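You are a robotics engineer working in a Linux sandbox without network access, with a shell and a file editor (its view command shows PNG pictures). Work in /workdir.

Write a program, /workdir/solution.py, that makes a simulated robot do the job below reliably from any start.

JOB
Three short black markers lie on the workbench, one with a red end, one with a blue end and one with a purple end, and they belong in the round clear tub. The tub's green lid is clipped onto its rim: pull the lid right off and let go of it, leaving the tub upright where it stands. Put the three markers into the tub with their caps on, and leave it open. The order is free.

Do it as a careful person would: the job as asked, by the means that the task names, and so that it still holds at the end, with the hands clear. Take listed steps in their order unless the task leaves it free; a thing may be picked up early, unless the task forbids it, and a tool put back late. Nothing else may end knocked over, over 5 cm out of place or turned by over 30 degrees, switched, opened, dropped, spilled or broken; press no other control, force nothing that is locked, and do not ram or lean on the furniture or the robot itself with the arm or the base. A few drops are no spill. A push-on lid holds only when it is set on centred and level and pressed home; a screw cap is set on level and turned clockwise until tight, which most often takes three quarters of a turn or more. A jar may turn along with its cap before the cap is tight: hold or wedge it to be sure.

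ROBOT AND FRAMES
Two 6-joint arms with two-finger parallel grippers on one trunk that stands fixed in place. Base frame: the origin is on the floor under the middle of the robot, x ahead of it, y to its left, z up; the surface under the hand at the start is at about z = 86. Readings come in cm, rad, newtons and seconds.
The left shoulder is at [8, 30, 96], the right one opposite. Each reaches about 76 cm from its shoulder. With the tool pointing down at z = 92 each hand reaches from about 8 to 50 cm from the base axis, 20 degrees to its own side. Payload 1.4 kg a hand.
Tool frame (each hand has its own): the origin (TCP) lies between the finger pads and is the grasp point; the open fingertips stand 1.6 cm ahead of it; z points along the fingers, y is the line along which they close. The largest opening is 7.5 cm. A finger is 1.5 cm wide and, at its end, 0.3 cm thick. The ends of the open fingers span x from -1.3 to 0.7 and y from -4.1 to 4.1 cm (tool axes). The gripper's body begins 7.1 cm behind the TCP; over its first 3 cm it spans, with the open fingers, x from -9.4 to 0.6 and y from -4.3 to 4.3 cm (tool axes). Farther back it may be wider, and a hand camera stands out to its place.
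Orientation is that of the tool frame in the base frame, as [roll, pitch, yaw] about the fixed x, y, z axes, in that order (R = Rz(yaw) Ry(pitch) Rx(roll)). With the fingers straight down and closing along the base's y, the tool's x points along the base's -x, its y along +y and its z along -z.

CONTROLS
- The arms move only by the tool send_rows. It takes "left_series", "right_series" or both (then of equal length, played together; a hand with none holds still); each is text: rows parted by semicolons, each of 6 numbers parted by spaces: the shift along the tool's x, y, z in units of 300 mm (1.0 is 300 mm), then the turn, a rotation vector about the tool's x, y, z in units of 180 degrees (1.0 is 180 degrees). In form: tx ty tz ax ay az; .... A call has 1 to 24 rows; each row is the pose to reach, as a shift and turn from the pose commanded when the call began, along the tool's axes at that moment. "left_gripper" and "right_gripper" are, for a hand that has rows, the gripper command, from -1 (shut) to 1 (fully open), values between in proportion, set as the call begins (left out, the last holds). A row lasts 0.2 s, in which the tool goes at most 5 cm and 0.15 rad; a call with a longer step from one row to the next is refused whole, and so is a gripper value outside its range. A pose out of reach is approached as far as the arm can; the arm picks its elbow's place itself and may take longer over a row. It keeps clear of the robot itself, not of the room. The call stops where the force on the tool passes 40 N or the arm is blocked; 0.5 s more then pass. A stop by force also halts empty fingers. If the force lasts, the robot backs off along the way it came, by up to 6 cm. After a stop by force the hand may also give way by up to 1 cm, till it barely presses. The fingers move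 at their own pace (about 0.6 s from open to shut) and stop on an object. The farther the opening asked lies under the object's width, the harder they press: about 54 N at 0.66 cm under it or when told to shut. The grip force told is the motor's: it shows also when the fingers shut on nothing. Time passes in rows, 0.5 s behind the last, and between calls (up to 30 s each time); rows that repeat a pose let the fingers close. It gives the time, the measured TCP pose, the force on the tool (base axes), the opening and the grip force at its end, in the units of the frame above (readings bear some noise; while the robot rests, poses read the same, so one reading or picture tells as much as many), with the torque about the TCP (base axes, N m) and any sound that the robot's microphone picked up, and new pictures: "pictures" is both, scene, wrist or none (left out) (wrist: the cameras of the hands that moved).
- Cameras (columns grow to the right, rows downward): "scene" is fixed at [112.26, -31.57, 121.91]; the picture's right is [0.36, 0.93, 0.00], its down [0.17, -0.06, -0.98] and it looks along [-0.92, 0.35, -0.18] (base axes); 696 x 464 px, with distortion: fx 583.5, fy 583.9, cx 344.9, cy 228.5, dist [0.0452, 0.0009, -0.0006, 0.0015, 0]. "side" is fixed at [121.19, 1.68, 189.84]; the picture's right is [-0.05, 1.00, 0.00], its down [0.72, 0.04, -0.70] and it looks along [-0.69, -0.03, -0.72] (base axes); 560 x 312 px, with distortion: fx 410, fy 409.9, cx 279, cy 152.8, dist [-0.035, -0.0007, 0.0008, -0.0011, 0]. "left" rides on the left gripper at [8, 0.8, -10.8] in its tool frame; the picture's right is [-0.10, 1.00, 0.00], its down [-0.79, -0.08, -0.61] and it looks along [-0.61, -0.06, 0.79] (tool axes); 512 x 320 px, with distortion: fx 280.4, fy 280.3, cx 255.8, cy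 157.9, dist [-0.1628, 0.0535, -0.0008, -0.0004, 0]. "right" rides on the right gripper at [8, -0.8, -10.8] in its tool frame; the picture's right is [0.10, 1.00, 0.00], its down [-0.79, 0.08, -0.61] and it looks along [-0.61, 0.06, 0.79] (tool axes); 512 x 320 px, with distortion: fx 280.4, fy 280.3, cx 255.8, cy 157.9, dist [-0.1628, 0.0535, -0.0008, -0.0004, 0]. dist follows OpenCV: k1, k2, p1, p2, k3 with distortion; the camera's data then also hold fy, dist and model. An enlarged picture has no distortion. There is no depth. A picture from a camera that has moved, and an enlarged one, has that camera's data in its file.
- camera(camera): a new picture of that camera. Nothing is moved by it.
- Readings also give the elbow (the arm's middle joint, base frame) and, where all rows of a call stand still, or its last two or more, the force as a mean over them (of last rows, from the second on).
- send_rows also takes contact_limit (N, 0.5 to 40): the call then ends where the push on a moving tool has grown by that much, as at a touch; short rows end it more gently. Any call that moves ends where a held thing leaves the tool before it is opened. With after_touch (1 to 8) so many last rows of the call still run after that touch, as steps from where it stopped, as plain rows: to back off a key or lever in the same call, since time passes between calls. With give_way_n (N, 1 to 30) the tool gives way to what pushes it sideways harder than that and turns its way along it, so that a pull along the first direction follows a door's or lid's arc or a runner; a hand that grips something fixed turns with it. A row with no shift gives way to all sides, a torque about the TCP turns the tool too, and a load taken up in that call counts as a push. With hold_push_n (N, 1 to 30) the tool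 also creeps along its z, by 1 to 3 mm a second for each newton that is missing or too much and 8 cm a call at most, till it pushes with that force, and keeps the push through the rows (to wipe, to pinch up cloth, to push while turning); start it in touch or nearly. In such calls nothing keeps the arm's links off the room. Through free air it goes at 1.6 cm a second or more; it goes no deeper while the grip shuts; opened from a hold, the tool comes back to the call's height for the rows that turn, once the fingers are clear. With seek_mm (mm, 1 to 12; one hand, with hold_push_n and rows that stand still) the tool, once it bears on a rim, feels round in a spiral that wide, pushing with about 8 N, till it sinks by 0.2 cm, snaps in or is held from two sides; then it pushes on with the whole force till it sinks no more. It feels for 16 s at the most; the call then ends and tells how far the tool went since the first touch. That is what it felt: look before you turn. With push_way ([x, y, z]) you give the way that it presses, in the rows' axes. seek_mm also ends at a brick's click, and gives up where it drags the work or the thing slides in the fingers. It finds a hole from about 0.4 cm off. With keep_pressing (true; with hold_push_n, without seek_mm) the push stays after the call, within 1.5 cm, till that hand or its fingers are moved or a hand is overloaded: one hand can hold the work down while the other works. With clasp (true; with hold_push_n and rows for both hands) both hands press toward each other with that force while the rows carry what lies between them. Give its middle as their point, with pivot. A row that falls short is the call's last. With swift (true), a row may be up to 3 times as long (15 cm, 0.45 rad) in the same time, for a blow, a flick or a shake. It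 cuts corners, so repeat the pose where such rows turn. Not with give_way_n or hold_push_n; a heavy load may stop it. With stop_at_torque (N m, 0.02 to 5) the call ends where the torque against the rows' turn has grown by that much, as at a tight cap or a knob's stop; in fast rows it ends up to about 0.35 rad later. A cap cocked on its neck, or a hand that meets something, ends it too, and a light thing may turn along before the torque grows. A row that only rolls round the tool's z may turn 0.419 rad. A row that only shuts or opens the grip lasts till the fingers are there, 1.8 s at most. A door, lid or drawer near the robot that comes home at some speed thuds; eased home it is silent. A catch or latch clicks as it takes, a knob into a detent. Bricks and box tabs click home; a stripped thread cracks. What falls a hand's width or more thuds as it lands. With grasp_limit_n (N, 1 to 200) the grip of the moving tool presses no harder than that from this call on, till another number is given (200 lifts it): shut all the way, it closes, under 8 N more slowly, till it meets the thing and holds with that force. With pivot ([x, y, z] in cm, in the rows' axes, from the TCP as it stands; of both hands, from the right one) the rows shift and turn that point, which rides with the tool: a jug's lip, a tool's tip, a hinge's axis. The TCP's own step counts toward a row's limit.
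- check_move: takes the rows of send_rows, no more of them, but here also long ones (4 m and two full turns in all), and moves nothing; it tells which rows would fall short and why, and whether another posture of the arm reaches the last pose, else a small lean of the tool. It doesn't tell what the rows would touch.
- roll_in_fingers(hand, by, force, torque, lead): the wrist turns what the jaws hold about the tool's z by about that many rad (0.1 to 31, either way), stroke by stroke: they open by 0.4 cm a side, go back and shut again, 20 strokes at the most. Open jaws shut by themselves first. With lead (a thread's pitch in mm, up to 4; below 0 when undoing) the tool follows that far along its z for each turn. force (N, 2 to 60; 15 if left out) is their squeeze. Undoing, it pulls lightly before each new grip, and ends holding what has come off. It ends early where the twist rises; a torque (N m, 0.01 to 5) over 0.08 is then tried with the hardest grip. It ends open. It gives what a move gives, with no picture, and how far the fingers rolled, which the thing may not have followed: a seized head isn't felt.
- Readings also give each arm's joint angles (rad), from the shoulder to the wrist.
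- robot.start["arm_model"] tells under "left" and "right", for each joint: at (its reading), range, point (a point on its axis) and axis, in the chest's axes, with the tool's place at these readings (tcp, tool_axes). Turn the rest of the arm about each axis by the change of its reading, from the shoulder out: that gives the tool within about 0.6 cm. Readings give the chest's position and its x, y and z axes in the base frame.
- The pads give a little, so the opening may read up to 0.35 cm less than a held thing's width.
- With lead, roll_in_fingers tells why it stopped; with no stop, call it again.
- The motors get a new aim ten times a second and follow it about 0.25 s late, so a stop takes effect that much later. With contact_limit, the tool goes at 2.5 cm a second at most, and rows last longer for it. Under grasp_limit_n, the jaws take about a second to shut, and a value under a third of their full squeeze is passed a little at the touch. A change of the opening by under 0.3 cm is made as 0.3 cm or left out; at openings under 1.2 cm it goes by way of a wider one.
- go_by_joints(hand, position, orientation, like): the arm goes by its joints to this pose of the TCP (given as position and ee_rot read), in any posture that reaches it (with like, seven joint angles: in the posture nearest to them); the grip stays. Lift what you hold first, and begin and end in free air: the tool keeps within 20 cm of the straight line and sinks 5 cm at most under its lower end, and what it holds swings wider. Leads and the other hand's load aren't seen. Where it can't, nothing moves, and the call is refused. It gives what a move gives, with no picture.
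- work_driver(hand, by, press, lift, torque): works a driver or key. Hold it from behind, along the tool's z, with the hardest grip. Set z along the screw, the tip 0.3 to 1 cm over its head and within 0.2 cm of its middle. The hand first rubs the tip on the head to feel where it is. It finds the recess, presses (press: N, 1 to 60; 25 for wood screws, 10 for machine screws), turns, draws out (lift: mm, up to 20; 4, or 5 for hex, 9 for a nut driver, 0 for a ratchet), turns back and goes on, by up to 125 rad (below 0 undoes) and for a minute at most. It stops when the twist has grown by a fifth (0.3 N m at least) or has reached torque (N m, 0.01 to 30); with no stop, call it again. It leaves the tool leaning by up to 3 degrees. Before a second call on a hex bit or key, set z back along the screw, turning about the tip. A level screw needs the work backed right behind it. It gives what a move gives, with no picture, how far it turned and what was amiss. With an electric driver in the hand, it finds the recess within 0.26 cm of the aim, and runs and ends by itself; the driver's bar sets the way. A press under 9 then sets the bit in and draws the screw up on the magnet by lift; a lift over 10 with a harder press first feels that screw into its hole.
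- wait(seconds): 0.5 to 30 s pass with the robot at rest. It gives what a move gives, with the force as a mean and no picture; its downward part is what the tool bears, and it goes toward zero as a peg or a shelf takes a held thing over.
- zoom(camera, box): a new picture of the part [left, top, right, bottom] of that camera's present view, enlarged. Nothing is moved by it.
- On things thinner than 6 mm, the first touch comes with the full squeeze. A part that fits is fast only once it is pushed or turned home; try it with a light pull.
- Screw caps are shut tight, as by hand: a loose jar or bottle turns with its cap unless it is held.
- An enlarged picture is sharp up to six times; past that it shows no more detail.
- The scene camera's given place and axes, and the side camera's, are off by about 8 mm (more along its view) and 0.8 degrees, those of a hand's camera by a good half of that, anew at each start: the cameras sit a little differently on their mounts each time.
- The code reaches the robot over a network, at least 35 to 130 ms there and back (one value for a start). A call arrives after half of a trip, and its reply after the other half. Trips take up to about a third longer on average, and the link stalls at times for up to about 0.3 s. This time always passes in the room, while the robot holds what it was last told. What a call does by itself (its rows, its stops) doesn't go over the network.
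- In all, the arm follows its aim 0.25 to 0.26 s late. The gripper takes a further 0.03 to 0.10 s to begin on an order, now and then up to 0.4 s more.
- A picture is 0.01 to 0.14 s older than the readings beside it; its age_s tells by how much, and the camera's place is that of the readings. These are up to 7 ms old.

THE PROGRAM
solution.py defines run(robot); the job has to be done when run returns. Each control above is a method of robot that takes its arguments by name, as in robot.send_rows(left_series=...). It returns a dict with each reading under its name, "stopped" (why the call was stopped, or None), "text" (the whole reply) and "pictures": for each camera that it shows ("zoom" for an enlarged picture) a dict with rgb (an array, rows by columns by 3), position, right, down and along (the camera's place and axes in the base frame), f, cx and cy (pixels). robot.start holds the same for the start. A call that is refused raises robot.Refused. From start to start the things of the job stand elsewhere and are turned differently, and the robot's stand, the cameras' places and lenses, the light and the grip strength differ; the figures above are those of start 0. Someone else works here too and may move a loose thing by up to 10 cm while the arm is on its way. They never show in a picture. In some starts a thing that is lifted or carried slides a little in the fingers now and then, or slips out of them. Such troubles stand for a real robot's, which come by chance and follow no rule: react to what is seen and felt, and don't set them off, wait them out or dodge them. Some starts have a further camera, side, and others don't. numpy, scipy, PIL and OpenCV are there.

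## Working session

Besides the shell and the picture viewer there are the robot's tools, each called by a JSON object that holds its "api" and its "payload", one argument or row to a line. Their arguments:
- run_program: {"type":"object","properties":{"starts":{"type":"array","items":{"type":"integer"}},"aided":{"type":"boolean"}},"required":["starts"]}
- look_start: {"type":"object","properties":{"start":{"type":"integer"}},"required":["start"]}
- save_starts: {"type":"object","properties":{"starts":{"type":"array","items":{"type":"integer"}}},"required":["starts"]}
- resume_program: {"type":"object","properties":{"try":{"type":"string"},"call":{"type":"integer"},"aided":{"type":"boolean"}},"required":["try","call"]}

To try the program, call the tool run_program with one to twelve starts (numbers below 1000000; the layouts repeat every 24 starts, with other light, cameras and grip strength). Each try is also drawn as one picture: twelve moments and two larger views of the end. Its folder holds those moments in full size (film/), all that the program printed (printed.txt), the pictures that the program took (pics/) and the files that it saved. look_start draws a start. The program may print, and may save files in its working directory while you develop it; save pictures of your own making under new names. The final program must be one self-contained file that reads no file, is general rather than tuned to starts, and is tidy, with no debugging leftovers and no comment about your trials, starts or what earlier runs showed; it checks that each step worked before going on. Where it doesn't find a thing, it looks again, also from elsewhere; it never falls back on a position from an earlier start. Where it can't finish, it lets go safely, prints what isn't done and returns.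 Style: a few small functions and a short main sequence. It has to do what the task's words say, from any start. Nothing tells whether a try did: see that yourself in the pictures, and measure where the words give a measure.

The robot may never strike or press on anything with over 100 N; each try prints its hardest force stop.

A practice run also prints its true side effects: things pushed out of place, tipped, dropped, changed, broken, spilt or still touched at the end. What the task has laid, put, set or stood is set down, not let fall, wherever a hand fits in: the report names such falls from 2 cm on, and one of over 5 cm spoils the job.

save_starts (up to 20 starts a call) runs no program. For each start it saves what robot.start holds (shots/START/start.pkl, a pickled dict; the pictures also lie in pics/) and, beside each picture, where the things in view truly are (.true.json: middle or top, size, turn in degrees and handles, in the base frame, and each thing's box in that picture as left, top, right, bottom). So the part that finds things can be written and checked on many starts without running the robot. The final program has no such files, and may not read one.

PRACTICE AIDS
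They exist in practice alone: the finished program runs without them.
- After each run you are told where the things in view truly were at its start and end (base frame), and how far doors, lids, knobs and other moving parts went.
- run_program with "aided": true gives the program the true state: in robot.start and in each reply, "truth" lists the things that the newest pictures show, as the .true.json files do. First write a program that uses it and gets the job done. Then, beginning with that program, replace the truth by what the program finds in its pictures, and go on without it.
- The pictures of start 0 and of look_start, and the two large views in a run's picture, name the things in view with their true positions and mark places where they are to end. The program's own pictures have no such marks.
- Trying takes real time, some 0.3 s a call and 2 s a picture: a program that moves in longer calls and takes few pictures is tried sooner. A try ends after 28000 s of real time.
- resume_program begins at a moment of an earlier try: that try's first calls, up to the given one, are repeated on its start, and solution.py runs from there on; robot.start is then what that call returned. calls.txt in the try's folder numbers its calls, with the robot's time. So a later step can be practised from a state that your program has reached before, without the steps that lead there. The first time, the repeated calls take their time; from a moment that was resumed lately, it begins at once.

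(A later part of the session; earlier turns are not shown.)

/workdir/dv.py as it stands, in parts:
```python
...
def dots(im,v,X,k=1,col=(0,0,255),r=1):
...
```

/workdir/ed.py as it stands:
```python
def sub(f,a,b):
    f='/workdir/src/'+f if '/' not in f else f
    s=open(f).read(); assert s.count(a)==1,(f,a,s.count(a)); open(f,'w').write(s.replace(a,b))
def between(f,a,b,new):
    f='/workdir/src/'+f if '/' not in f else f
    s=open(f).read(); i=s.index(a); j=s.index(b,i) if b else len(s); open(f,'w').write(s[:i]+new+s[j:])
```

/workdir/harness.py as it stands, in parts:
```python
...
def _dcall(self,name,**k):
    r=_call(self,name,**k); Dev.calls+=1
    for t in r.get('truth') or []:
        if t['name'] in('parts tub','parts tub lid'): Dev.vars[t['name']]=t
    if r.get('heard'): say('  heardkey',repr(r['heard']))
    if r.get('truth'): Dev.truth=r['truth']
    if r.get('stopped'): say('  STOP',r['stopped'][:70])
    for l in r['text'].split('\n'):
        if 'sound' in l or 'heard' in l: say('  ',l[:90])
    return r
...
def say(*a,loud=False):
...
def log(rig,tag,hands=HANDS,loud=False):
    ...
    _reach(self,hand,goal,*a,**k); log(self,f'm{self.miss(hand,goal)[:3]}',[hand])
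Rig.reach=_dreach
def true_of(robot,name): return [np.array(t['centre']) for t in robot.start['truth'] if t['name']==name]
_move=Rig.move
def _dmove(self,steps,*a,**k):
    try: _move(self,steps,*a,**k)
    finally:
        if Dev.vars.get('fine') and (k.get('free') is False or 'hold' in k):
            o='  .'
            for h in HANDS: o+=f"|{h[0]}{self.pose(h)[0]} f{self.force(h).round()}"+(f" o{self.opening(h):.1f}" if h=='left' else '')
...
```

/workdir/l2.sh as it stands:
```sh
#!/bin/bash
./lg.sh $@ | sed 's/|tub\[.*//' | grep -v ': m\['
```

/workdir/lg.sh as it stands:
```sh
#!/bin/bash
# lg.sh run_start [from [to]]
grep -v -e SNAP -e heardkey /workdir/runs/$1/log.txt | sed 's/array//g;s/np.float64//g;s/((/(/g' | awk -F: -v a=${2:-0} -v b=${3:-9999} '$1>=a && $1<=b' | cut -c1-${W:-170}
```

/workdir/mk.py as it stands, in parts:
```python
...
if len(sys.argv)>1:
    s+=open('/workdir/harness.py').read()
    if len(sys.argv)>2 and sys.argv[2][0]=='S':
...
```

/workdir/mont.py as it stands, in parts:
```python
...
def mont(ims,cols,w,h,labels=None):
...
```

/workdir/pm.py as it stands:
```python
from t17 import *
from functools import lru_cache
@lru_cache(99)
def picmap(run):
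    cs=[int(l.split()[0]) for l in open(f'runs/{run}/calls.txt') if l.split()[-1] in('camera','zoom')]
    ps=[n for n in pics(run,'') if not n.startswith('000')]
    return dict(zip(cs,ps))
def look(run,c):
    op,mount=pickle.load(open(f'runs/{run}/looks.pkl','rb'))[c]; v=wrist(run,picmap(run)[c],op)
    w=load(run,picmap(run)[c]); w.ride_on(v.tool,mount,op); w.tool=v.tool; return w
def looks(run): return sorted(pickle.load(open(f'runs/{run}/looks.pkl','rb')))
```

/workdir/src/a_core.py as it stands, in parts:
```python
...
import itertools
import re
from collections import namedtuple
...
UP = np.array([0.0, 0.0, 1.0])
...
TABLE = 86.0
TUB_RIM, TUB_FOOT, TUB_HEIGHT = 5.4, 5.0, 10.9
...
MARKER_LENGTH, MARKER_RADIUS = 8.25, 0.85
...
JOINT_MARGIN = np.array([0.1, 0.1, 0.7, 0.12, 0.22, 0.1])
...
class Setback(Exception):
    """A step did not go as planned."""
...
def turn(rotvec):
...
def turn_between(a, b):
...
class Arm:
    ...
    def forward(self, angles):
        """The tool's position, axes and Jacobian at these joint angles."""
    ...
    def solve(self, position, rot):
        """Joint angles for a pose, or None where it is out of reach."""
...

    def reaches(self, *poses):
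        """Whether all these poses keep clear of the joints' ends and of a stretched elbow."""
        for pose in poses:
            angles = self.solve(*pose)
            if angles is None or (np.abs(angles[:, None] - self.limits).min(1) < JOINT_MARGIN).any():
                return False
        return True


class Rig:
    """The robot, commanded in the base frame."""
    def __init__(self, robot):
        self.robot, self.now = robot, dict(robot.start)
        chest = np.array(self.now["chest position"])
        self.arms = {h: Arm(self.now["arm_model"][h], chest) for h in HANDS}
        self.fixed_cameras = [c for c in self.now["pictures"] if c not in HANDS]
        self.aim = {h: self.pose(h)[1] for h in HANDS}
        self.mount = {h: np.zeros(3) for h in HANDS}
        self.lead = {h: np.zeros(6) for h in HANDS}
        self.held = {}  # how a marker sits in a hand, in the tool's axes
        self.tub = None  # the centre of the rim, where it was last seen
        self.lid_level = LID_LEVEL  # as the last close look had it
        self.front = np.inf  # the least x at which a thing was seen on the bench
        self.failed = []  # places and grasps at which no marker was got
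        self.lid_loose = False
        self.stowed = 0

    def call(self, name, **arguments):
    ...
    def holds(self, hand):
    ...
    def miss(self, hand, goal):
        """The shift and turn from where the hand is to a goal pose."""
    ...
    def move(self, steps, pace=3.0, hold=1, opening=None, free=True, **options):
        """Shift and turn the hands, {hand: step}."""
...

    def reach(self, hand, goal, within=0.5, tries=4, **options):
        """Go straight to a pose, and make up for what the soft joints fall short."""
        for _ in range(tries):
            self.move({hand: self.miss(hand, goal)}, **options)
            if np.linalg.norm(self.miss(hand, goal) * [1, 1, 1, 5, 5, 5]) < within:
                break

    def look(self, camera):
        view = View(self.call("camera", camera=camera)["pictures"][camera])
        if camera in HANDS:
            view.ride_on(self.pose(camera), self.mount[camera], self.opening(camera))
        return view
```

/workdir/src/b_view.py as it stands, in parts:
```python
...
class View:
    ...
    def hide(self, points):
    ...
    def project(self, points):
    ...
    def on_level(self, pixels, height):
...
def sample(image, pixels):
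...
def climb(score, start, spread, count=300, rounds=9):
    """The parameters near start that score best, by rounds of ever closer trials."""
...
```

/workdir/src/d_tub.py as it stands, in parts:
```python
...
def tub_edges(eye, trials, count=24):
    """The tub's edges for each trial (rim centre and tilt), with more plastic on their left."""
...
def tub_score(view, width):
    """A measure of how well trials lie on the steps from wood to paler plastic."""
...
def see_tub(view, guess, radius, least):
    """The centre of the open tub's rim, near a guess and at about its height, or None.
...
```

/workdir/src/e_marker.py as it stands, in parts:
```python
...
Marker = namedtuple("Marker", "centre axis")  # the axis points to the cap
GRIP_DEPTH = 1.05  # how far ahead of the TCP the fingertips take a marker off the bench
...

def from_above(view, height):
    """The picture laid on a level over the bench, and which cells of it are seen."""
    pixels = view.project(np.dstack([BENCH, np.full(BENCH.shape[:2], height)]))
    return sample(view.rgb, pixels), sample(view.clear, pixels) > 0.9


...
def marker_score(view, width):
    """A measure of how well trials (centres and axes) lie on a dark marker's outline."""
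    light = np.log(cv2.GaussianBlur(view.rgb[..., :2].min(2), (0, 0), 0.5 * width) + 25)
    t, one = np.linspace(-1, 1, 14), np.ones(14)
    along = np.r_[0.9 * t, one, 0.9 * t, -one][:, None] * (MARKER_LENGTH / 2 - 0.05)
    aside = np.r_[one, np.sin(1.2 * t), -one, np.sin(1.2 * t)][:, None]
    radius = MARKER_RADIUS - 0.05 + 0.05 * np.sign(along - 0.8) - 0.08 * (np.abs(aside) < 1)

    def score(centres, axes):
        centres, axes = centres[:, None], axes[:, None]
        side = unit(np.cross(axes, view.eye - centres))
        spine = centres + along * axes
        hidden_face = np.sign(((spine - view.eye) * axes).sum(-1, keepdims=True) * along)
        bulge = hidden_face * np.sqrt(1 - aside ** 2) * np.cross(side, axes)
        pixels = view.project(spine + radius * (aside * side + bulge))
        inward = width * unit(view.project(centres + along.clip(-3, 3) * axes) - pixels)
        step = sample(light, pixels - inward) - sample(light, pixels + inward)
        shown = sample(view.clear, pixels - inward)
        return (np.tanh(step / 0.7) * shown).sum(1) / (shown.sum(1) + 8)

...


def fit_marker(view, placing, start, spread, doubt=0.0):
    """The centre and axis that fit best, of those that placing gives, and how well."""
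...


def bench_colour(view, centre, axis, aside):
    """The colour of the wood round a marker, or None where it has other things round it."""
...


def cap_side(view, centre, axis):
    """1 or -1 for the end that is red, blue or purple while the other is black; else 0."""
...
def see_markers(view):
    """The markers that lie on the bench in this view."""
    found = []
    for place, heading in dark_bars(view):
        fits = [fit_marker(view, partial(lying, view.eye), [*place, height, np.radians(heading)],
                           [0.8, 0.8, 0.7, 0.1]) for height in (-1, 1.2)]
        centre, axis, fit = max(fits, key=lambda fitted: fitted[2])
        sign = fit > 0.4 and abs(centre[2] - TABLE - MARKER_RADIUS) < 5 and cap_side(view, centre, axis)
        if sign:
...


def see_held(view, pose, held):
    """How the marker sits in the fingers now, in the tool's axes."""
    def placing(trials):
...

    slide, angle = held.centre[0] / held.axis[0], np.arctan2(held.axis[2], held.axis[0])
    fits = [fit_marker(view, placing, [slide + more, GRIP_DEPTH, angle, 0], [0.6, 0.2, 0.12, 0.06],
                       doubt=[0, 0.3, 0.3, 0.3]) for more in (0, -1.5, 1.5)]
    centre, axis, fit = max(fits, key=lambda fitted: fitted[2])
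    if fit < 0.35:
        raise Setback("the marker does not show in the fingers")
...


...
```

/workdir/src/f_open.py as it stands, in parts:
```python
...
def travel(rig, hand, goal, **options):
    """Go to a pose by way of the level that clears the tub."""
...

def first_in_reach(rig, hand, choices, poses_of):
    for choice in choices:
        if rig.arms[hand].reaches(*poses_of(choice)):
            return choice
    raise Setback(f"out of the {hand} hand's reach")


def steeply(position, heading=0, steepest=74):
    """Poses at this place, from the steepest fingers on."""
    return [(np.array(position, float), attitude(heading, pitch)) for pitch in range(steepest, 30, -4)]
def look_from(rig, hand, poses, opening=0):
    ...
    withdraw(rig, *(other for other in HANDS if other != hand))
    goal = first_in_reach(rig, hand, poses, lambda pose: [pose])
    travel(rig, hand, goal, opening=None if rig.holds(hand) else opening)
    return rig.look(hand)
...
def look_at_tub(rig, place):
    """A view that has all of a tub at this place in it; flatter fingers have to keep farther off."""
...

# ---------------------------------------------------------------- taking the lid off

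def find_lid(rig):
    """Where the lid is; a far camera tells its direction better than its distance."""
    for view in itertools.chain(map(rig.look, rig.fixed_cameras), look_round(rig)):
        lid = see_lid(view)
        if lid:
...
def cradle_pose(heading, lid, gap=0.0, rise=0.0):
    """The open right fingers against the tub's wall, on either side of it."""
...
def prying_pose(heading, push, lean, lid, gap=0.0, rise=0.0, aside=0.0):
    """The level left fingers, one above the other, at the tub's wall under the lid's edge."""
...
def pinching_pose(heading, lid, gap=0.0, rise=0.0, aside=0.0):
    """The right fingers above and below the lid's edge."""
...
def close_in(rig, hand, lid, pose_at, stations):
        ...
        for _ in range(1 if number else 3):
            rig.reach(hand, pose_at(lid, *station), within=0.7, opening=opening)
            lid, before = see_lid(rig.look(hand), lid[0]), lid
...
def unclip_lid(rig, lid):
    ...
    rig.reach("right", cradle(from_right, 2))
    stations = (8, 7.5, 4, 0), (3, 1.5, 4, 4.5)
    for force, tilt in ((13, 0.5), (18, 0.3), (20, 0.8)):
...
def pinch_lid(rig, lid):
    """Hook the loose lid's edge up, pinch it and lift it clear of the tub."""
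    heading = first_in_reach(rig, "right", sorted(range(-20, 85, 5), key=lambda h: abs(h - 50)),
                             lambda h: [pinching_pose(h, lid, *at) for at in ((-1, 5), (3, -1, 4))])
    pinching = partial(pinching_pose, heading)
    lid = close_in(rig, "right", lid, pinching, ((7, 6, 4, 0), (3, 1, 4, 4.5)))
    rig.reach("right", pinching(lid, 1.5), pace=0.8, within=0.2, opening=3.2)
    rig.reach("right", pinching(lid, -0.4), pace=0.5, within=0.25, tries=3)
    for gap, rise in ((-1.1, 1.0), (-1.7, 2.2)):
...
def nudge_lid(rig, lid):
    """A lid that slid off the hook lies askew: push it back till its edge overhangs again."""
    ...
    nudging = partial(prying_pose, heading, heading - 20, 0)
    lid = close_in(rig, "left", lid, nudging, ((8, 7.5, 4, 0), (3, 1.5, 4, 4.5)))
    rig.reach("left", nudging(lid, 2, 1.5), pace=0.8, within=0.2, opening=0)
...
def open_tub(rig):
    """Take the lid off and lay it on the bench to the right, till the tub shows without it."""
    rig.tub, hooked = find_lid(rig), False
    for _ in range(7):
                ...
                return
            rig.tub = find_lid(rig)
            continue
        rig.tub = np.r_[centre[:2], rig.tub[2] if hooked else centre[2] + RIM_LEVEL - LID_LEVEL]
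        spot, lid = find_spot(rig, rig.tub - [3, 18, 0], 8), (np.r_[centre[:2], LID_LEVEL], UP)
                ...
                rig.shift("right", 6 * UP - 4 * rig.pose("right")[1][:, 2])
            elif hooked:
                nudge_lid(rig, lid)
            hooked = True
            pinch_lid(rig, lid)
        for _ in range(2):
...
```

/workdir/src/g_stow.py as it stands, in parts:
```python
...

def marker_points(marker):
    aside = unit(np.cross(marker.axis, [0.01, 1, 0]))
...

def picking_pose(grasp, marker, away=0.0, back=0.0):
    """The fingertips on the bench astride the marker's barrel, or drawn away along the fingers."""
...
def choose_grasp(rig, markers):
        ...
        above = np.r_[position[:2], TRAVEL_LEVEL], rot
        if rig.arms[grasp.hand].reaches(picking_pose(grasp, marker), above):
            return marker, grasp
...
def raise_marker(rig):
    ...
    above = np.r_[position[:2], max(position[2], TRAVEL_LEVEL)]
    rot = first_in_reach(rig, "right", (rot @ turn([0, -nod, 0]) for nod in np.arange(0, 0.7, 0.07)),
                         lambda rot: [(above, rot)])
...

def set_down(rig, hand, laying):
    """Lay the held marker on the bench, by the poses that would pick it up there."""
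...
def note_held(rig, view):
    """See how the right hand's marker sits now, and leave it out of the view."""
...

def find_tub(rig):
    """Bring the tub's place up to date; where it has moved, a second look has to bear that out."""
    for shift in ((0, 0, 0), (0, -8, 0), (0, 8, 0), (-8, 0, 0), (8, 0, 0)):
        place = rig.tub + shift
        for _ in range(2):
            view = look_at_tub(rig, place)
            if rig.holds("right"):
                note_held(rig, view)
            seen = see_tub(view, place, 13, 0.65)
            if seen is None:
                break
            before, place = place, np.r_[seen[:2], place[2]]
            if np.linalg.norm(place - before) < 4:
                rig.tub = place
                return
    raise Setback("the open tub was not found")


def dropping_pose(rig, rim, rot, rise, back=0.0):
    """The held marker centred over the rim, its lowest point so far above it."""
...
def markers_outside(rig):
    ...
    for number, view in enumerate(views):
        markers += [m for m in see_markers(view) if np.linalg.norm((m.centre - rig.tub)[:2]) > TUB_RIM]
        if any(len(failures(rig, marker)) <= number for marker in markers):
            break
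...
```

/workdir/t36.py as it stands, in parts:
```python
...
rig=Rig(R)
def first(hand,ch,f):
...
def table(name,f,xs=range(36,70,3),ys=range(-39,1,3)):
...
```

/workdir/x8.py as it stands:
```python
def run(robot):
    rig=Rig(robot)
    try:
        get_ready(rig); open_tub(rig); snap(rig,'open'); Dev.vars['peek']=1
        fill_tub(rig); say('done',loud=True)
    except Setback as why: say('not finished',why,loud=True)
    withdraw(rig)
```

View /workdir/v/a.png

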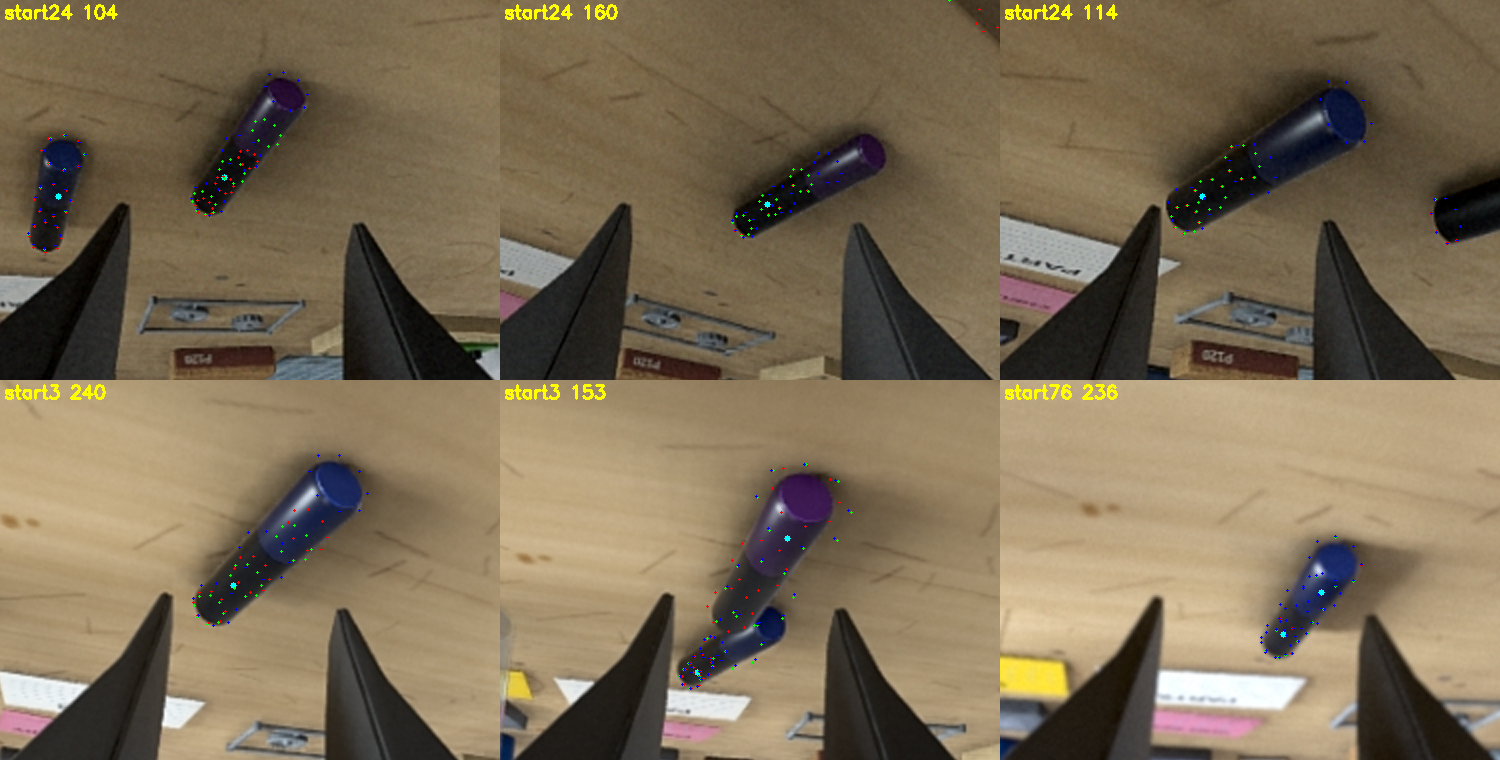

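```bash
cd /workdir && cat > /tmp/p.py <<'EOF'
import sys; sys.path.insert(0,'/workdir')
from ed import sub, between
sub('e_marker.py','''    light = np.log(cv2.GaussianBlur(view.rgb[..., :2].min(2), (0, 0), 0.5 * width) + 25)
''','''    r, g, b = np.log(cv2.GaussianBlur(view.rgb, (0, 0), 0.5 * width) + 25).transpose(2, 0, 1)
    light = np.minimum(r, g) + np.clip(g - b, -0.1, 0.4)  # the wood is yellower, even in shadow
''')
between('e_marker.py','def fit_marker','def bench_colour','''def fit_marker(view, placing, start, spread, doubt):
    """The centre and axis that fit best, of those that placing gives, and how well."""
    start, spread = np.array(start, float), np.array(spread)
    size = view.f * MARKER_RADIUS / np.linalg.norm(placing(start[None])[0] - view.eye)
    coarse, fine = marker_score(view, 0.6 * size), marker_score(view, 1 + 0.1 * size)

    def weighed(score):
        return lambda trials: score(*placing(trials)) - (doubt * (trials - start) ** 2).sum(1)

    trials = np.random.default_rng(0).normal(start, spread, (3000, len(start)))
    bests = np.array([climb(weighed(fine), climb(weighed(coarse), trial, spread / 5, 100, 4), spread / 8, 120, 8)
                      for trial in trials[np.argsort(-weighed(coarse)(trials))[:3]]])
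    centres, axes = placing(bests[[weighed(fine)(bests).argmax()]])
    return centres[0], axes[0], fine(centres, axes)[0]


''')
between('e_marker.py','''        fits = [fit_marker(view, partial(lying''','''        sign = fit > 0.4''','''        centre, axis, fit = fit_marker(view, partial(lying, view.eye), [*place, 0, np.radians(heading)],
                                       [2, 2, 1.8, 0.15], doubt=[0, 0, 0.004, 0])
''')
between('e_marker.py','''    fits = [fit_marker(view, placing, [slide''','''    if fit < 0.35''','''    centre, axis, fit = fit_marker(view, placing, [slide, GRIP_DEPTH, angle, 0], [1.5, 0.4, 0.25, 0.12],
                                   doubt=[0, 0.3, 0.3, 0.3])
''')
EOF
python /tmp/p.py && python mk.py && time OMP_NUM_THREADS=1 python t38.py | sed 's/array//g; s/[(),]//g'
```

```text
192
start1 85 old [ 77.1 -41.4  86.3] 0.36 [ 78.6 -42.3  85.6] 0.36 new [ 80.9 -41.5  86.5] 0.41
start1 92 old [43.6 17.1 85.3] 0.51 new
start1 127 old [41.4 14.4 87.2] 0.47 [45.  16.4 85. ] 0.42 new [41.  13.3 87.4] 0.72
start12 107 old [55.7  1.3 86.3] 0.64 new [54.   1.4 87.3] 0.64
start12 178 old new [ 84.  -52.8  83.1] 0.48
start14 77 old [48.1 17.7 88.1] 0.73 new [48.7 18.4 87.5] 0.73
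start14 80 old [52.4 21.5 85.6] 0.52 new [47.5 18.4 88. ] 0.75
start14 82 old [53.6 22.5 85.2] 0.51 new
start14 143 old [53.1 22.9 84.3] 0.5 new
start16 76 old [53.1 -6.  82.8] 0.75 [53.2  7.9 83.1] 0.77 new [52.   7.3 84.2] 0.75 [52.1 -6.1 83.8] 0.73
start16 110 old [53.3 -6.  82.7] 0.74 [53.2  7.9 83.1] 0.77 [ 55.6 -15.9  83.8] 0.5 new [52.   7.3 84.2] 0.75 [52.3 -6.1 83.7] 0.73 [ 54.9 -15.7  84.4] 0.5
start16 144 old [53.3 -6.  82.7] 0.74 new [52.3 -6.2 83.7] 0.73
start17 91 old [53.8  6.3 84. ] 0.73 [46.6 12.9 84.8] 0.77 new [46.  12.4 85.4] 0.76 [51.3  5.  86.5] 0.71
start17 127 old [53.9  6.5 83.8] 0.75 [46.5 12.8 84.9] 0.77 [ 79.8 -44.5  87.3] 0.43 new [46.  12.5 85.4] 0.76 [52.2  5.6 85.4] 0.73
start17 161 old [46.5 12.9 84.8] 0.77 new [46.  12.5 85.3] 0.76
start101 119 old [55.6  8.  86.4] 0.54 new
start101 157 old [52.8  0.8 87.4] 0.68 new [53.5  1.  86.8] 0.69
start101 196 old [59.6  6.  83.6] 0.74 new [58.3  6.4 84.7] 0.73
start152 79 old [51.1 17.2 85.2] 0.47 new [46.2 13.7 87.8] 0.74
start152 110 old [57.8  9.8 86.1] 0.54 [50.2 17.8 85.9] 0.52 new [46.4 13.7 88.3] 0.77
start152 112 old [48.7 15.9 86.6] 0.55 new [49.4 16.5 86.4] 0.42
start152 155 old [58.9  9.1 85.5] 0.51 new
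start181 81 old [60.1  0.9 85.1] 0.73 new [58.7  0.5 86.1] 0.72
start181 117 old [60.6  1.  84.7] 0.75 new [59.4  0.7 85.6] 0.74
start181 149 old [60.2  0.9 85. ] 0.71 new [58.6  0.5 86.1] 0.7
start24 73 old new [ 77.7 -42.8  87.7] 0.4
start24 76 old [46.4 13.5 87.8] 0.66 new [47.  14.1 87.2] 0.67
start24 78 old [50.3 15.8 86. ] 0.46 new
start24 101 old [55.1  8.6 85.2] 0.71 new [53.1  7.6 86.9] 0.73
start24 104 old [53.5  7.  86.9] 0.65 [51.6 16.  85. ] 0.49 new [46.5 13.8 87.8] 0.69 [52.7  6.9 87.4] 0.66
start24 109 old [53.7  7.8 86.4] 0.76 new [53.1  7.5 86.9] 0.77
start24 114 old [48.4 15.1 86.8] 0.48 new [52.9  6.4 87.5] 0.66 [50.9 18.  85.3] 0.34
start24 153 old [46.1 13.8 88.2] 0.75 new [46.8 14.4 87.4] 0.76
start24 160 old [52.3 17.3 84.5] 0.47 new [46.6 13.9 87.7] 0.73
start3 77 old [52.  -0.2 88.8] 0.7 [60.4 17.5 83.1] 0.54 new [52.8 12.9 88. ] 0.75 [52.8  0.  88. ] 0.7
start3 80 old [59.7 16.6 85.1] 0.47 new
start3 82 old [59.4  6.8 87.2] 0.6 new [ 96.4 -65.2  82.5] 0.7 [58.6  6.7 87.6] 0.61 [56.7 15.4 86.4] 0.45
start3 153 old new [49.9  6.2 87.9] 0.48
start3 161 old [64.1  6.2 82.9] 0.61 new [61.4  6.9 85.2] 0.61
start3 165 old [68.   8.  84.8] 0.48 new [58.7  6.4 88.1] 0.66
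start3 199 old [61.1  7.1 85.6] 0.68 new [60.4  7.2 86.1] 0.68
start3 206 old [58.6  6.4 87. ] 0.66 new [59.2  5.8 86.6] 0.68
start3 231 old [53.   6.4 86.8] 0.69 new [52.5  6.1 87.3] 0.69
start3 238 old [57.8  8.2 84.8] 0.49 new
start3 240 old [56.3  7.7 85.4] 0.46 new [50.5  6.1 87.9] 0.68
start3 251 old [51.3  4.7 87.7] 0.74 new [51.7  5.1 87.2] 0.75
start3 256 old [54.5  6.4 86.1] 0.53 new
start76 142 old [47.4  1.3 88.2] 0.7 new [48.1  1.6 87.5] 0.7
start76 150 old [48.5 16.  85.4] 0.55 new [45.8 13.2 87.3] 0.73
start76 185 old [55.8  9.5 85.7] 0.63 new
start76 189 old [59.6  8.8 86.8] 0.61 [54.4 18.1 84.9] 0.51 new
start76 193 old [58.4  8.1 87.2] 0.58 new
start76 231 old [54.3  5.3 85.1] 0.72 new [53.7  5.6 85.7] 0.72
start76 236 old [58.7  9.  86.2] 0.54 new
start76 241 old [57.2  8.  86.7] 0.54 new
259 1.3136775990327199
real	2m10.649s
user	4m1.795s
sys	0m12.155s
```

```bash
cd /workdir && cat > /tmp/p.py <<'EOF'
import sys; sys.path.insert(0,'/workdir')
from ed import sub, between
between('e_marker.py','''        sign = fit > 0.4''','''def see_held''','''        on_bench = centre[0] < 72 and abs(centre[2] - TABLE - MARKER_RADIUS) < 5
        sign = fit > 0.45 and on_bench and cap_side(view, centre, axis)
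        if sign:
            found.append((fit, Marker(centre, sign * axis)))
    for _, marker in sorted(found, key=lambda pair: -pair[0]):
        if sample(view.clear, view.project([marker.centre]))[0] > 0.9:
            view.hide(marker_points(marker))
            markers.append(marker)
    return markers


''')
sub('e_marker.py','''    found = []
''','''    found, markers = [], []
''')
s=open('src/g_stow.py').read(); i=s.index('def marker_points'); j=s.index('def picking_pose'); blk=s[i:j]
open('src/g_stow.py','w').write(s[:i]+s[j:])
sub('e_marker.py','def from_above',blk+'def from_above')
EOF
python /tmp/p.py; ./l2.sh 038_start127 100 124 | cut -c1-160; ./lg.sh 038_start152 56 70 | cut -c1-160;  cat t29.py
```

```text
101: pregrip 0 [47.7 -4 88.2] [3 3 5] mk [47.3 -5 86.9] tub [58.3 -19.7 91.5] 0
102: grip right 1.62 14.6
106: see_held ([1 -0 0.7]) 72)
106: see_tub None
108: see_held ([1.2 -0 0.7]) 74)
108: see_tub None
110: see_held ([1.1 -0 0.8]) 75)
110: see_tub ([59.4 -18.5 97.9]) 'true' ([58.3 -19.7 97 ]))
112: see_held ([1.1 0 0.8]) 75)
112: see_tub None
114: see_held ([1.1 -0 0.8]) 74)
114: see_tub None
116: see_held ([1.2 0 0.8]) 76)
116: see_tub ([59.8 -19.5 97.8]) 'true' ([58.3 -19.7 97 ]))
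118: see_held ([1.2 -0 0.8]) 77)
118: see_tub None
118: setback: the open tub was not found
121: see_held ([1.2 0 0.8]) 77)
121: see_tub ([59.3 -18.9 97.9]) 'true' ([58.3 -19.7 97 ]))
123: see_held ([1.2 -0 0.8]) 76)
123: see_tub ([58.5 -19.7 98.3]) 'true' ([58.3 -19.7 97 ]))
56: see ([53.4 -16.5 98.1]) ([-6 3]))
57: m[0 0.1 0.3]|r[44.4 -22.4 98.8] a[54 15 -2] f[-1 -0 2] o4.5|tub[53.9 -16.4 91.5]t0|lid[53.9 -16.4 96.8]t0
58: see ([53 -16.1 98 ]) ([-6 2]))
60: m[0.1 0 0.1]|r[48.1 -23.1 98.3] a[54 14 -3] f[0 -0 2] o3.2|tub[53.9 -16.4 91.5]t0|lid[53.9 -16.4 96.8]t0
61: m[0.2 -0.1 0.1]|r[49.1 -21.4 98.3] a[54 14 -3] f[-3 0 0] o3.2|tub[54.2 -16.1 91.5]t0|lid[54.1 -16.1 96.8]t0
62: m[-0.1 0.1 0.1]|r[49.7 -21 99.3] a[54 14 -3] f[1 -0 -3] o3.2|tub[54.6 -15.6 91.5]t0|lid[54.6 -15.6 96.9]t3
63: m[-0.1 -0.1 -0.1]|r[49.9 -20.3 100.7] a[54 14 -3] f[1 -0 -2] o3.2|tub[54.7 -15.4 91.5]t0|lid[55.0 -14.9 97.6]t11
64: grip right 1.01 24.6
65: m[-0 0.1 0.3]|r[49.5 -20.4 104.1] a[54 14 -3] f[0 1 -2] o1.0|tub[54.7 -15.4 91.5]t0|lid[54.7 -14.6 101.3]t17
66: STOP stopped in row 16 (right hand): the held thing left the tool; the comm
66: heard: thud
66: setback: stopped in row 16 (right hand): the held thing left the tool
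67: m[-2.2 -2.9 0.1]|r[43.2 -40.6 104.9] a[54 14 -5] f[1 2 0] o0.0|tub[54.7 -15.4 91.5]t0|lid[41.6 -42.2 86.5]t0
68: m[-0.1 -0.4 -0.1]|r[31.1 -31.6 103.1] a[-1 72 -0] f[2 -1 2] o0.0|tub[54.7 -15.4 91.5]t0|lid[41.6 -42.2 86.5]t0
69: m[0.2 0.2 -0 ]|r[42 -18.9 106.9] a[16 71 -0] f[-4 -2 -4] o0.0|tub[54.7 -15.4 91.5]t0|lid[41.6 -42.2 86.5]t0
70: see None
from pm import *
def fit_all(view,guess,radius):
    coarse, fine = tub_score(view, 4), tub_score(view, 2)
    shifts = np.mgrid[-radius:radius:0.5, -radius:radius:0.5, 0:1].reshape(3, -1).T
    spread, fits = np.array([0.5, 0.5, 0.6, 0.03, 0.03]), []
    for nod in np.outer([-0.09, -0.03, 0.03, 0.09], view.axes[0]):
        rims = view.eye + (np.r_[guess[:2], RIM_LEVEL] + shifts - view.eye) @ turn(nod).T
        trials = np.c_[rims, np.tile(nod[:2], (len(rims), 1))]
        rough = climb(coarse, trials[coarse(trials).argmax()], spread, 150, 6)
        fits.append(climb(fine, rough, spread / 2, 150, 10))
    return np.array(fits),fine(np.array(fits))
if __name__=='__main__':
  ims=[]
  for r,c,g in (('033_start14',78,[53.1,-13.9]),('033_start14',179,[53.1,-13.9]),('033_start3',77,[59.9,-9.1])):
    v=look(r,c); F,S=fit_all(v,np.array(g),13); print(np.c_[F[:,:3],np.degrees(F[:,3:]),S])
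    b=F[S.argmax()]; im=bgr(v,3); dots(im,v,tub_edges(v.eye,b[None]),3); u=v.project(b[:3]-5*UP)*3
    y0=int(max(0,u[1]-250)); x0=int(u[0]-250); ims.append(im[y0:y0+500,x0:x0+500])
  cv2.imwrite('v/a.png',np.hstack(ims))
```

```bash
cd /workdir && cat > t40.py <<'EOF'
from pm import *
import re
def tub_at(r,c):
    T=None
    for l in open(f'runs/{r}/log.txt'):
        if int(l.split(':')[0])>c: break
        if m:=re.search(r'\|tub\[(.*?)\]',l): T=np.array([float(x) for x in m[1].split()])
    return T+[0,0,5.45]
def raw(view,guess,radius):
    coarse, fine = tub_score(view, 4), tub_score(view, 2.5)
    doubt=lambda trials: 0.15 * (trials[:, 2] - guess[2]) ** 2 + 10 * (trials[:, 3:] ** 2).sum(1)
    shifts = np.mgrid[-radius:radius:0.5, -radius:radius:0.5].reshape(2, -1).T
    trials = np.r_[guess, 0, 0] + np.pad(shifts, ((0, 0), (0, 3)))
    best, spread = trials[coarse(trials).argmax()], np.array([0.5, 0.5, 0.3, 0.03, 0.03])
    for score, scale in ((coarse, 1), (fine, 0.5)):
        best = climb(lambda trials: score(trials) - doubt(trials), best, scale * spread, 200, 8)
    return best,sample(view.clear, view.project(tub_edges(view.eye, best[None]))).mean(),fine(best[None])[0]
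if __name__=='__main__':
    ims=[];lab=[]
    for r,cs in zip(sys.argv[1::2],sys.argv[2::2]):
        for c in map(int,cs.split(',')):
            v=look(r,c); T=tub_at(r,c); b,sh,s=raw(v,T+[0,0,float(os.environ.get('DZ',0))],13); print(c,b[:3]-T,np.degrees(b[3:]),round(sh,2),round(s,2))
            im=bgr(v,2); dots(im,v,tub_edges(v.eye,b[None])[:,:,::2],2); ims.append(im[:380,320:700]); lab.append(f'{r[4:]} {c}')
    cv2.imwrite('v/a.png',mont(ims,4,380,380,lab))
EOF
sed -i 's/^import re$/import re,os/' t40.py; DZ=1 python t40.py 038_start127 106,108,110,118; ./l2.sh 038_start127 70 100 | grep see_tub
```

```text
106 [2.32 1.46 1.03] [-0.24  0.21] 0.73 0.35
108 [1.27 0.97 0.85] [ 0.81 -1.28] 0.78 0.56
110 [1.   1.23 1.05] [ 0.86 -1.52] 0.89 0.64
118 [1.41 0.65 1.29] [2.41 1.87] 0.68 0.5
88: see_tub ([59.4 -18.5 97.9]) 'true' ([58.3 -19.7 97 ]))
```

View /workdir/v/a.png

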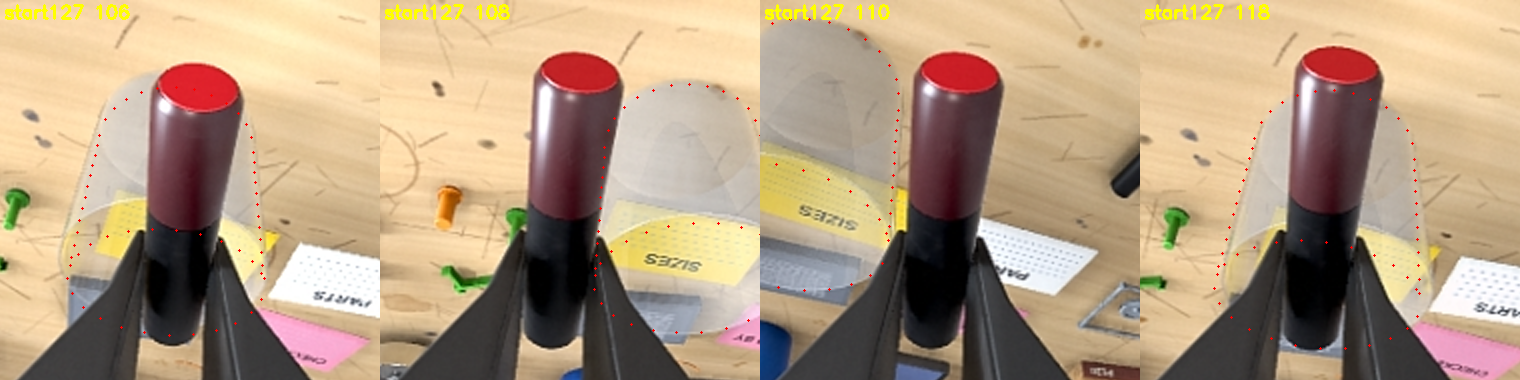

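```bash
cd /workdir && cat > /tmp/p.py <<'EOF'
import sys,re; sys.path.insert(0,'/workdir')
from ed import sub, between
sub('a_core.py','''    def reaches(self, *poses):
        """Whether all these poses keep clear of the joints' ends and of a stretched elbow."""
        for pose in poses:
            angles = self.solve(*pose)
            if angles is None or (np.abs(angles[:, None] - self.limits).min(1) < JOINT_MARGIN).any():
                return False
        return True
''','''    def reaches(self, poses, care=1.0):
        """Whether all these poses keep clear of the joints' ends and of a stretched elbow."""
        for pose in poses:
            angles = self.solve(*pose)
            if angles is None or any(np.abs(angles[:, None] - self.limits).min(1) < care * JOINT_MARGIN):
                return False
        return True
''')
between('a_core.py','    def reach(self, hand, goal','    def look(self','''    def go(self, hand, goal, **options):
        self.move({hand: self.miss(hand, goal)}, **options)

    def reach(self, hand, goal, within=0.5, tries=4, **options):
        """Go straight to a pose, and make up for what the soft joints fall short."""
        if not self.arms[hand].reaches([goal], 0.3):
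            raise Setback(f"out of the {hand} hand's reach")
        for _ in range(tries):
            self.go(hand, goal, **options)
            if np.linalg.norm(self.miss(hand, goal) * [1, 1, 1, 5, 5, 5]) < within:
                break

''')
sub('a_core.py','''        self.lid_loose = False
''','''        self.lid_loose = False
        self.lid_hooked = False  # and so perhaps askew on the rim
''')
for f in('f_open.py','g_stow.py'):
    s=open('src/'+f).read()
    s=re.sub(r'rig\.reach\((.*), tries=1(.*)\)\n',r'rig.go(\1\2)\n',s)
    open('src/'+f,'w').write(s)
between('f_open.py','def first_in_reach','def steeply','''def first_in_reach(rig, hand, choices, poses_of):
    """The first choice whose poses the hand reaches with ease, or else with less to spare."""
    for care, choice in itertools.product((1, 0.6), choices):
        if rig.arms[hand].reaches(poses_of(choice), care):
            return choice
    raise Setback(f"out of the {hand} hand's reach")


''')
sub('g_stow.py','reaches(picking_pose(grasp, marker), above)','reaches([picking_pose(grasp, marker), above])')
sub('f_open.py','''# ---------------------------------------------------------------- taking the lid off

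''','''# ---------------------------------------------------------------- taking the lid off

PRYING_STATIONS = (8, 7.5, 9, 0), (3, 1.5, 4.5, 4.5)  # gap, rise, aside, opening


''')
sub('f_open.py','stations = (8, 7.5, 4, 0), (3, 1.5, 4, 4.5)','stations = PRYING_STATIONS')
sub('f_open.py','nudging, ((8, 7.5, 4, 0), (3, 1.5, 4, 4.5)))','nudging, PRYING_STATIONS)')
sub('f_open.py','((7, 6, 4, 0), (3, 1, 4, 4.5))','((7, 6, 5, 0), (3, 1, 4, 4.5))')
sub('f_open.py','sorted(range(-20, 85, 5), key=lambda h: abs(h - 50))','sorted(range(-20, 85, 3), key=lambda h: abs(h - 50))')
sub('f_open.py','''    rig.reach("right", pinching(lid, -0.4), pace''','''    rig.lid_hooked = True
    rig.reach("right", pinching(lid, -0.4), pace''')
sub('f_open.py','rig.tub, hooked = find_lid(rig), False','rig.tub = find_lid(rig)')
sub('f_open.py','rig.tub[2] if hooked else','rig.tub[2] if rig.lid_hooked else')
sub('f_open.py','''            elif hooked:
                nudge_lid(rig, lid)
            hooked = True
''','''            elif rig.lid_hooked:
                nudge_lid(rig, lid)
''')
between('g_stow.py','def find_tub','def dropping_pose','''def find_tub(rig):
    """Bring the tub's place up to date, looking past the fingers on one side or the other.
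    Where it has moved, a second look has to bear that out."""
    places = [rig.tub]
    for shift in ((0, 7, 0), (0, -7, 0), (0, 0, 0), (-7, 10, 0), (7, -10, 0), (7, 10, 0), (-7, -10, 0)):
        view = look_at_tub(rig, places[-1] + shift)
        if rig.holds("right"):
            note_held(rig, view)
        seen = see_tub(view, places[-1], 13, 0.65)
        if seen is not None:
            places.append(np.r_[seen[:2], rig.tub[2]])
            if np.linalg.norm(places[:-1] - places[-1], axis=1).min() < 4:
                rig.tub = places[-1]
                return
    raise Setback("the open tub was not found")


''')
sub('g_stow.py','''        markers += [m for m in see_markers(view) if np.linalg.norm((m.centre - rig.tub)[:2]) > TUB_RIM]
''','''        for marker in see_markers(view):
            places = np.vstack([marker.centre, view.on_level(view.project(marker.centre), TABLE + 1.5)])
            if np.linalg.norm((places - rig.tub)[:, :2], axis=1).min() > TUB_FOOT:
                markers.append(marker)
''')
sub('/workdir/harness.py','''        if 'sound' in l or 'heard' in l: say('  ',l[:90])''','''        if 'out of reach' in l: say('  OOR',l[:5],l[54:170])''')
sub('/workdir/harness.py','''Rig.reach=_dreach
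''','''Rig.reach=_dreach
_go=Rig.go
def _dgo(self,hand,goal,*a,**k):
    _go(self,hand,goal,*a,**k)
    import sys
    if sys._getframe(1).f_code.co_name!='reach': log(self,f'm{self.miss(hand,goal)[:3]}',[hand])
Rig.go=_dgo
''')
EOF
python /tmp/p.py; grep -n "rig.go(" src/*.py | cut -c1-130; python mk.py; cat > t41.py <<'EOF'
from t36 import *
def ok(hand,poses): return next((c for c in(1,.6,.3) if rig.arms[hand].reaches(poses,c)),0)
def pry(lid):
    h=first('left',range(-105,-40,3),lambda h:[prying_pose(h,h-10,0,lid,*at) for at in((-1,6),(4,0,4))])
    if h is not None: return min(ok('left',[prying_pose(h,h-d,0,lid,*s[:3]) for s in PRYING_STATIONS]) for d in(0,15,20))
def cr(lid):
    h=first('right',range(85,20,-3),lambda h:[cradle_pose(h,lid,*at) for at in((-1,0),(5,6))])
    if h is not None: return ok('right',[cradle_pose(h,lid,*s) for s in((7,9),(3,6.5),(2,))])
def pi(lid):
    h=first('right',sorted(range(-20,85,3),key=lambda h:abs(h-50)),lambda h:[pinching_pose(h,lid,*at) for at in((-1,5),(3,-1,4))])
    if h is not None: return ok('right',[pinching_pose(h,lid,*s) for s in((7,6,5),(3,1,4),(1.5,),(-1.7,6))])
for n,f in(('pry',pry),('cradle',cr),('pinch',pi)): table(n,f,range(38,66,3),range(-35,-2,3))
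EOF
python t41.py
```

```text
src/f_open.py:15:            rig.go(hand, (np.r_[position[:2], TRAVEL_LEVEL], rot), pace=2)
src/f_open.py:23:        rig.go(hand, (position - 4 * ahead(heading_of(rot[:, 2])), rot), pace=1.5)
src/f_open.py:263:    rig.go("right", (np.r_[laying(0)[0][:2], position[2]], rot), pace=1.5)
src/f_open.py:267:    rig.go("right", laying(1.5, 3.5), pace=0.6, opening=3)
src/g_stow.py:75:    rig.go(hand, pose_at(0.7), pace=0.5)
src/g_stow.py:107:    rig.go("right", (above, rot), pace=1.5)
src/g_stow.py:118:    rig.go(hand, laying(6), pace=0.8)
src/g_stow.py:184:        rig.go("right", dropping(4), pace=0.8)
pry
      -35  -32  -29  -26  -23  -20  -17  -14  -11   -8   -5
  38    1    1    1    1    1  0.6  0.6  0.6  0.6  0.6  0.3
  41    1    1    1    1  0.6  0.6  0.6  0.6  0.6  0.6  0.6
  44    1    1    1    1  0.6  0.6  0.6  0.6  0.6  0.6  0.6
  47    1    1    1    1    1  0.6  0.6  0.6  0.6  0.6  0.6
  50    1    1    1    1    1    1  0.6  0.6  0.6  0.6  0.6
  53    1    1    1    1    1    1    1  0.6  0.6  0.6  0.6
  56    1    1    1    1    1    1    1    1  0.6  0.6  0.6
  59    .    1    1    1    1    1    1    1    1  0.6  0.6
  62    .    .    1    1    1    1    1    1    1    1  0.6
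  65    .    .    .    1    1    1    1    1    1    1    1
cradle
      -35  -32  -29  -26  -23  -20  -17  -14  -11   -8   -5
  38    0    0    0    0    0    0    0    0    0    1    1
  41    0    0    0    0    0    0    0    0    0    1    1
  44    0    0    0    0    0    0    0    0    0    1    1
  47    0    0    0    0    0    0    0    0    0  0.6    1
  50    0    0    0    0    0    0    0    0    0    0    1
  53    0    0    0    0    0    0    0    0    0    0  0.6
  56    0    0    0    0    0    0    0    0    0    0  0.6
  59    0    0    0    0    0    0    0  0.6  0.3    0  0.6
  62    0    0    0    0    0    0  0.6  0.6  0.3  0.6    1
  65  0.3  0.6  0.6  0.3    1  0.6  0.6    1  0.6    1  0.6
pinch
      -35  -32  -29  -26  -23  -20  -17  -14  -11   -8   -5
  38    0    0    0    0    0    0    0    0  0.3    1    1
  41    0    0    0    0    0    0  0.6    1    1    1    1
  44    0    0    0    1    1    1    1    1    1    1    1
  47    0    0    1    1    1    1    1    1    1    1    1
  50    0    1    1    1    1    1    1    1    1    1    1
  53  0.6    1    1    1    1    1    1    1    1    1    1
  56    1    1    1    1    1    1    1    1    1    1    1
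  59    1    1    1    1    1    1    1    1    1    1    1
  62    1    1    1    1    1    1    1    1    1    1    1
  65    1    1    1    1    1    1    1    1    1    1    1
```

```bash
cd /workdir && cat > t42.py <<'EOF'
from t36 import *
A=rig.arms['right']
def sol(position,rot):
    angles, weight = A.rest.copy(), np.array([1, 1, 1, 20, 20, 20.0])
    for _ in range(60):
        p, r, jac = A.forward(angles); miss = weight * np.r_[position - p, turn_between(r, rot)]
        jac = weight[:, None] * jac; step = np.linalg.solve(jac.T @ jac + np.eye(6), jac.T @ miss)
        angles = np.clip(angles + step * min(1, 0.4 / np.abs(step).max()), *A.limits.T)
    return angles,round(np.linalg.norm(miss),2)
print(A.limits.T)
for p in((45,-25,97.6),(50,-12,96.6),(57,-20,96.6),(44,-9,96.6)):
    lid=np.array(p,float),UP
    h=first('right',range(85,20,-3),lambda h:[cradle_pose(h,lid,*at) for at in((-1,0),(5,6))]); print(p,'cradle',h)
    for s in((7,9),(5,6),(3,6.5),(0,0)): print('  ',s,*sol(*cradle_pose(h,lid,*s)))
    h=first('right',sorted(range(-20,85,3),key=lambda h:abs(h-50)),lambda h:[pinching_pose(h,lid,*at) for at in((-1,5),(3,-1,4))]); print(' pinch',h)
    for s in((7,6,5),(3,1,4),(-1,5)): print('  ',s,*sol(*pinching_pose(h,lid,*s)))
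EOF
python t42.py
```

```text
[[-2.58 -1.54  0.03 -1.54  0.03 -2.06]
 [ 3.02  2.06  3.05  1.54  3.11  2.06]]
(45, -25, 97.6) cradle 64
   (7, 9) [-0.57  0.28  1.45  1.54  0.52 -1.8 ] 2.07
   (5, 6) [-0.51  0.25  1.61  1.38  0.51 -1.68] 0.0
   (3, 6.5) [-0.45  0.21  1.63  1.28  0.51 -1.55] 0.0
   (0, 0) [-0.35  0.22  1.9   0.85  0.51 -1.37] 0.0
 pinch 52
   (7, 6, 5) [-0.74  0.11  1.97  1.33  0.27 -0.28] 0.0
   (3, 1, 4) [-0.59  0.08  2.22  0.59  0.27  0.27] 0.0
   (-1, 5) [-0.48  0.11  2.05  0.38  0.32  0.62] 0.0
(50, -12, 96.6) cradle 82
   (7, 9) [-0.17  0.59  1.04  1.54  0.51 -1.64] 0.98
   (5, 6) [-0.12  0.54  1.23  1.34  0.51 -1.54] 0.0
   (3, 6.5) [-0.08  0.52  1.25  1.26  0.51 -1.44] 0.0
   (0, 0) [-0.    0.52  1.52  0.86  0.52 -1.3 ] 0.0
 pinch 61
   (7, 6, 5) [-0.27 -0.01  2.2   0.23  0.35  0.75] 0.0
   (3, 1, 4) [-0.15  0.16  2.29 -0.22  0.44  0.96] 0.0
   (-1, 5) [-0.09  0.25  2.01 -0.1   0.49  1.04] 0.0
(57, -20, 96.6) cradle 70
   (7, 9) [-0.31  0.74  0.79  1.54  0.51 -1.5 ] 0.38
   (5, 6) [-0.27  0.68  1.02  1.3   0.51 -1.41] 0.0
   (3, 6.5) [-0.23  0.66  1.03  1.23  0.52 -1.32] 0.0
   (0, 0) [-0.16  0.65  1.31  0.85  0.54 -1.19] 0.0
 pinch 49
   (7, 6, 5) [-0.38  0.09  2.13  0.03  0.42  0.94] 0.0
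   (3, 1, 4) [-0.28  0.28  2.17 -0.31  0.5   1.06] 0.0
   (-1, 5) [-0.23  0.38  1.86 -0.14  0.54  1.11] 0.0
(44, -9, 96.6) cradle 85
   (7, 9) [-0.12  0.36  1.38  1.45  0.51 -1.63] 0.0
   (5, 6) [-0.06  0.33  1.54  1.22  0.51 -1.52] 0.0
   (3, 6.5) [-0.01  0.3   1.56  1.13  0.51 -1.41] 0.0
   (0, 0) [ 0.08  0.33  1.8   0.73  0.53 -1.24] 0.0
 pinch 73
   (7, 6, 5) [-0.26  0.1   2.02  0.88  0.26  0.16] 0.0
   (3, 1, 4) [-0.13  0.15  2.22  0.21  0.31  0.58] 0.0
   (-1, 5) [-0.04  0.21  2.    0.16  0.37  0.8 ] 0.0
```

```bash
cd /workdir && cat > /tmp/p.py <<'EOF'
import sys,re; sys.path.insert(0,'/workdir')
from ed import sub, between
between('f_open.py','def first_in_reach','def steeply','''def first_in_reach(rig, hand, choices, poses_of=lambda pose: [pose], cares=(1, 0.6)):
    """The first choice whose poses the hand reaches with ease, or else with less to spare."""
    for care, choice in itertools.product(cares, choices):
        if rig.arms[hand].reaches(poses_of(choice), care):
            return choice
    raise Setback(f"out of the {hand} hand's reach")


def about(rig, hand, pose):
    """This pose, turned a little where that brings it within reach."""
    turns = sorted(itertools.product((0, -0.1, 0.1, -0.2, 0.2), repeat=3), key=np.linalg.norm)
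    return first_in_reach(rig, hand, [(pose[0], turn(by) @ pose[1]) for by in turns], cares=[0.5])


''')
sub('f_open.py','''    goal = first_in_reach(rig, hand, poses, lambda pose: [pose])
    travel(rig, hand, goal, opening''','''    travel(rig, hand, first_in_reach(rig, hand, poses), opening''')
sub('f_open.py','rig.reach(hand, pose_at(lid, *station), within=0.7','rig.reach(hand, about(rig, hand, pose_at(lid, *station)), within=0.7')
between('g_stow.py','''    rot = first_in_reach(rig, "right", (rot @ turn([0, -nod''','def set_down','''    poses = [(above, rot @ turn([0, -nod, 0])) for nod in np.arange(0, 0.7, 0.07)]
    rig.go("right", first_in_reach(rig, "right", poses), pace=1.5)


''')
EOF
python /tmp/p.py; python mk.py x8.py
```

```text
(no output)
```

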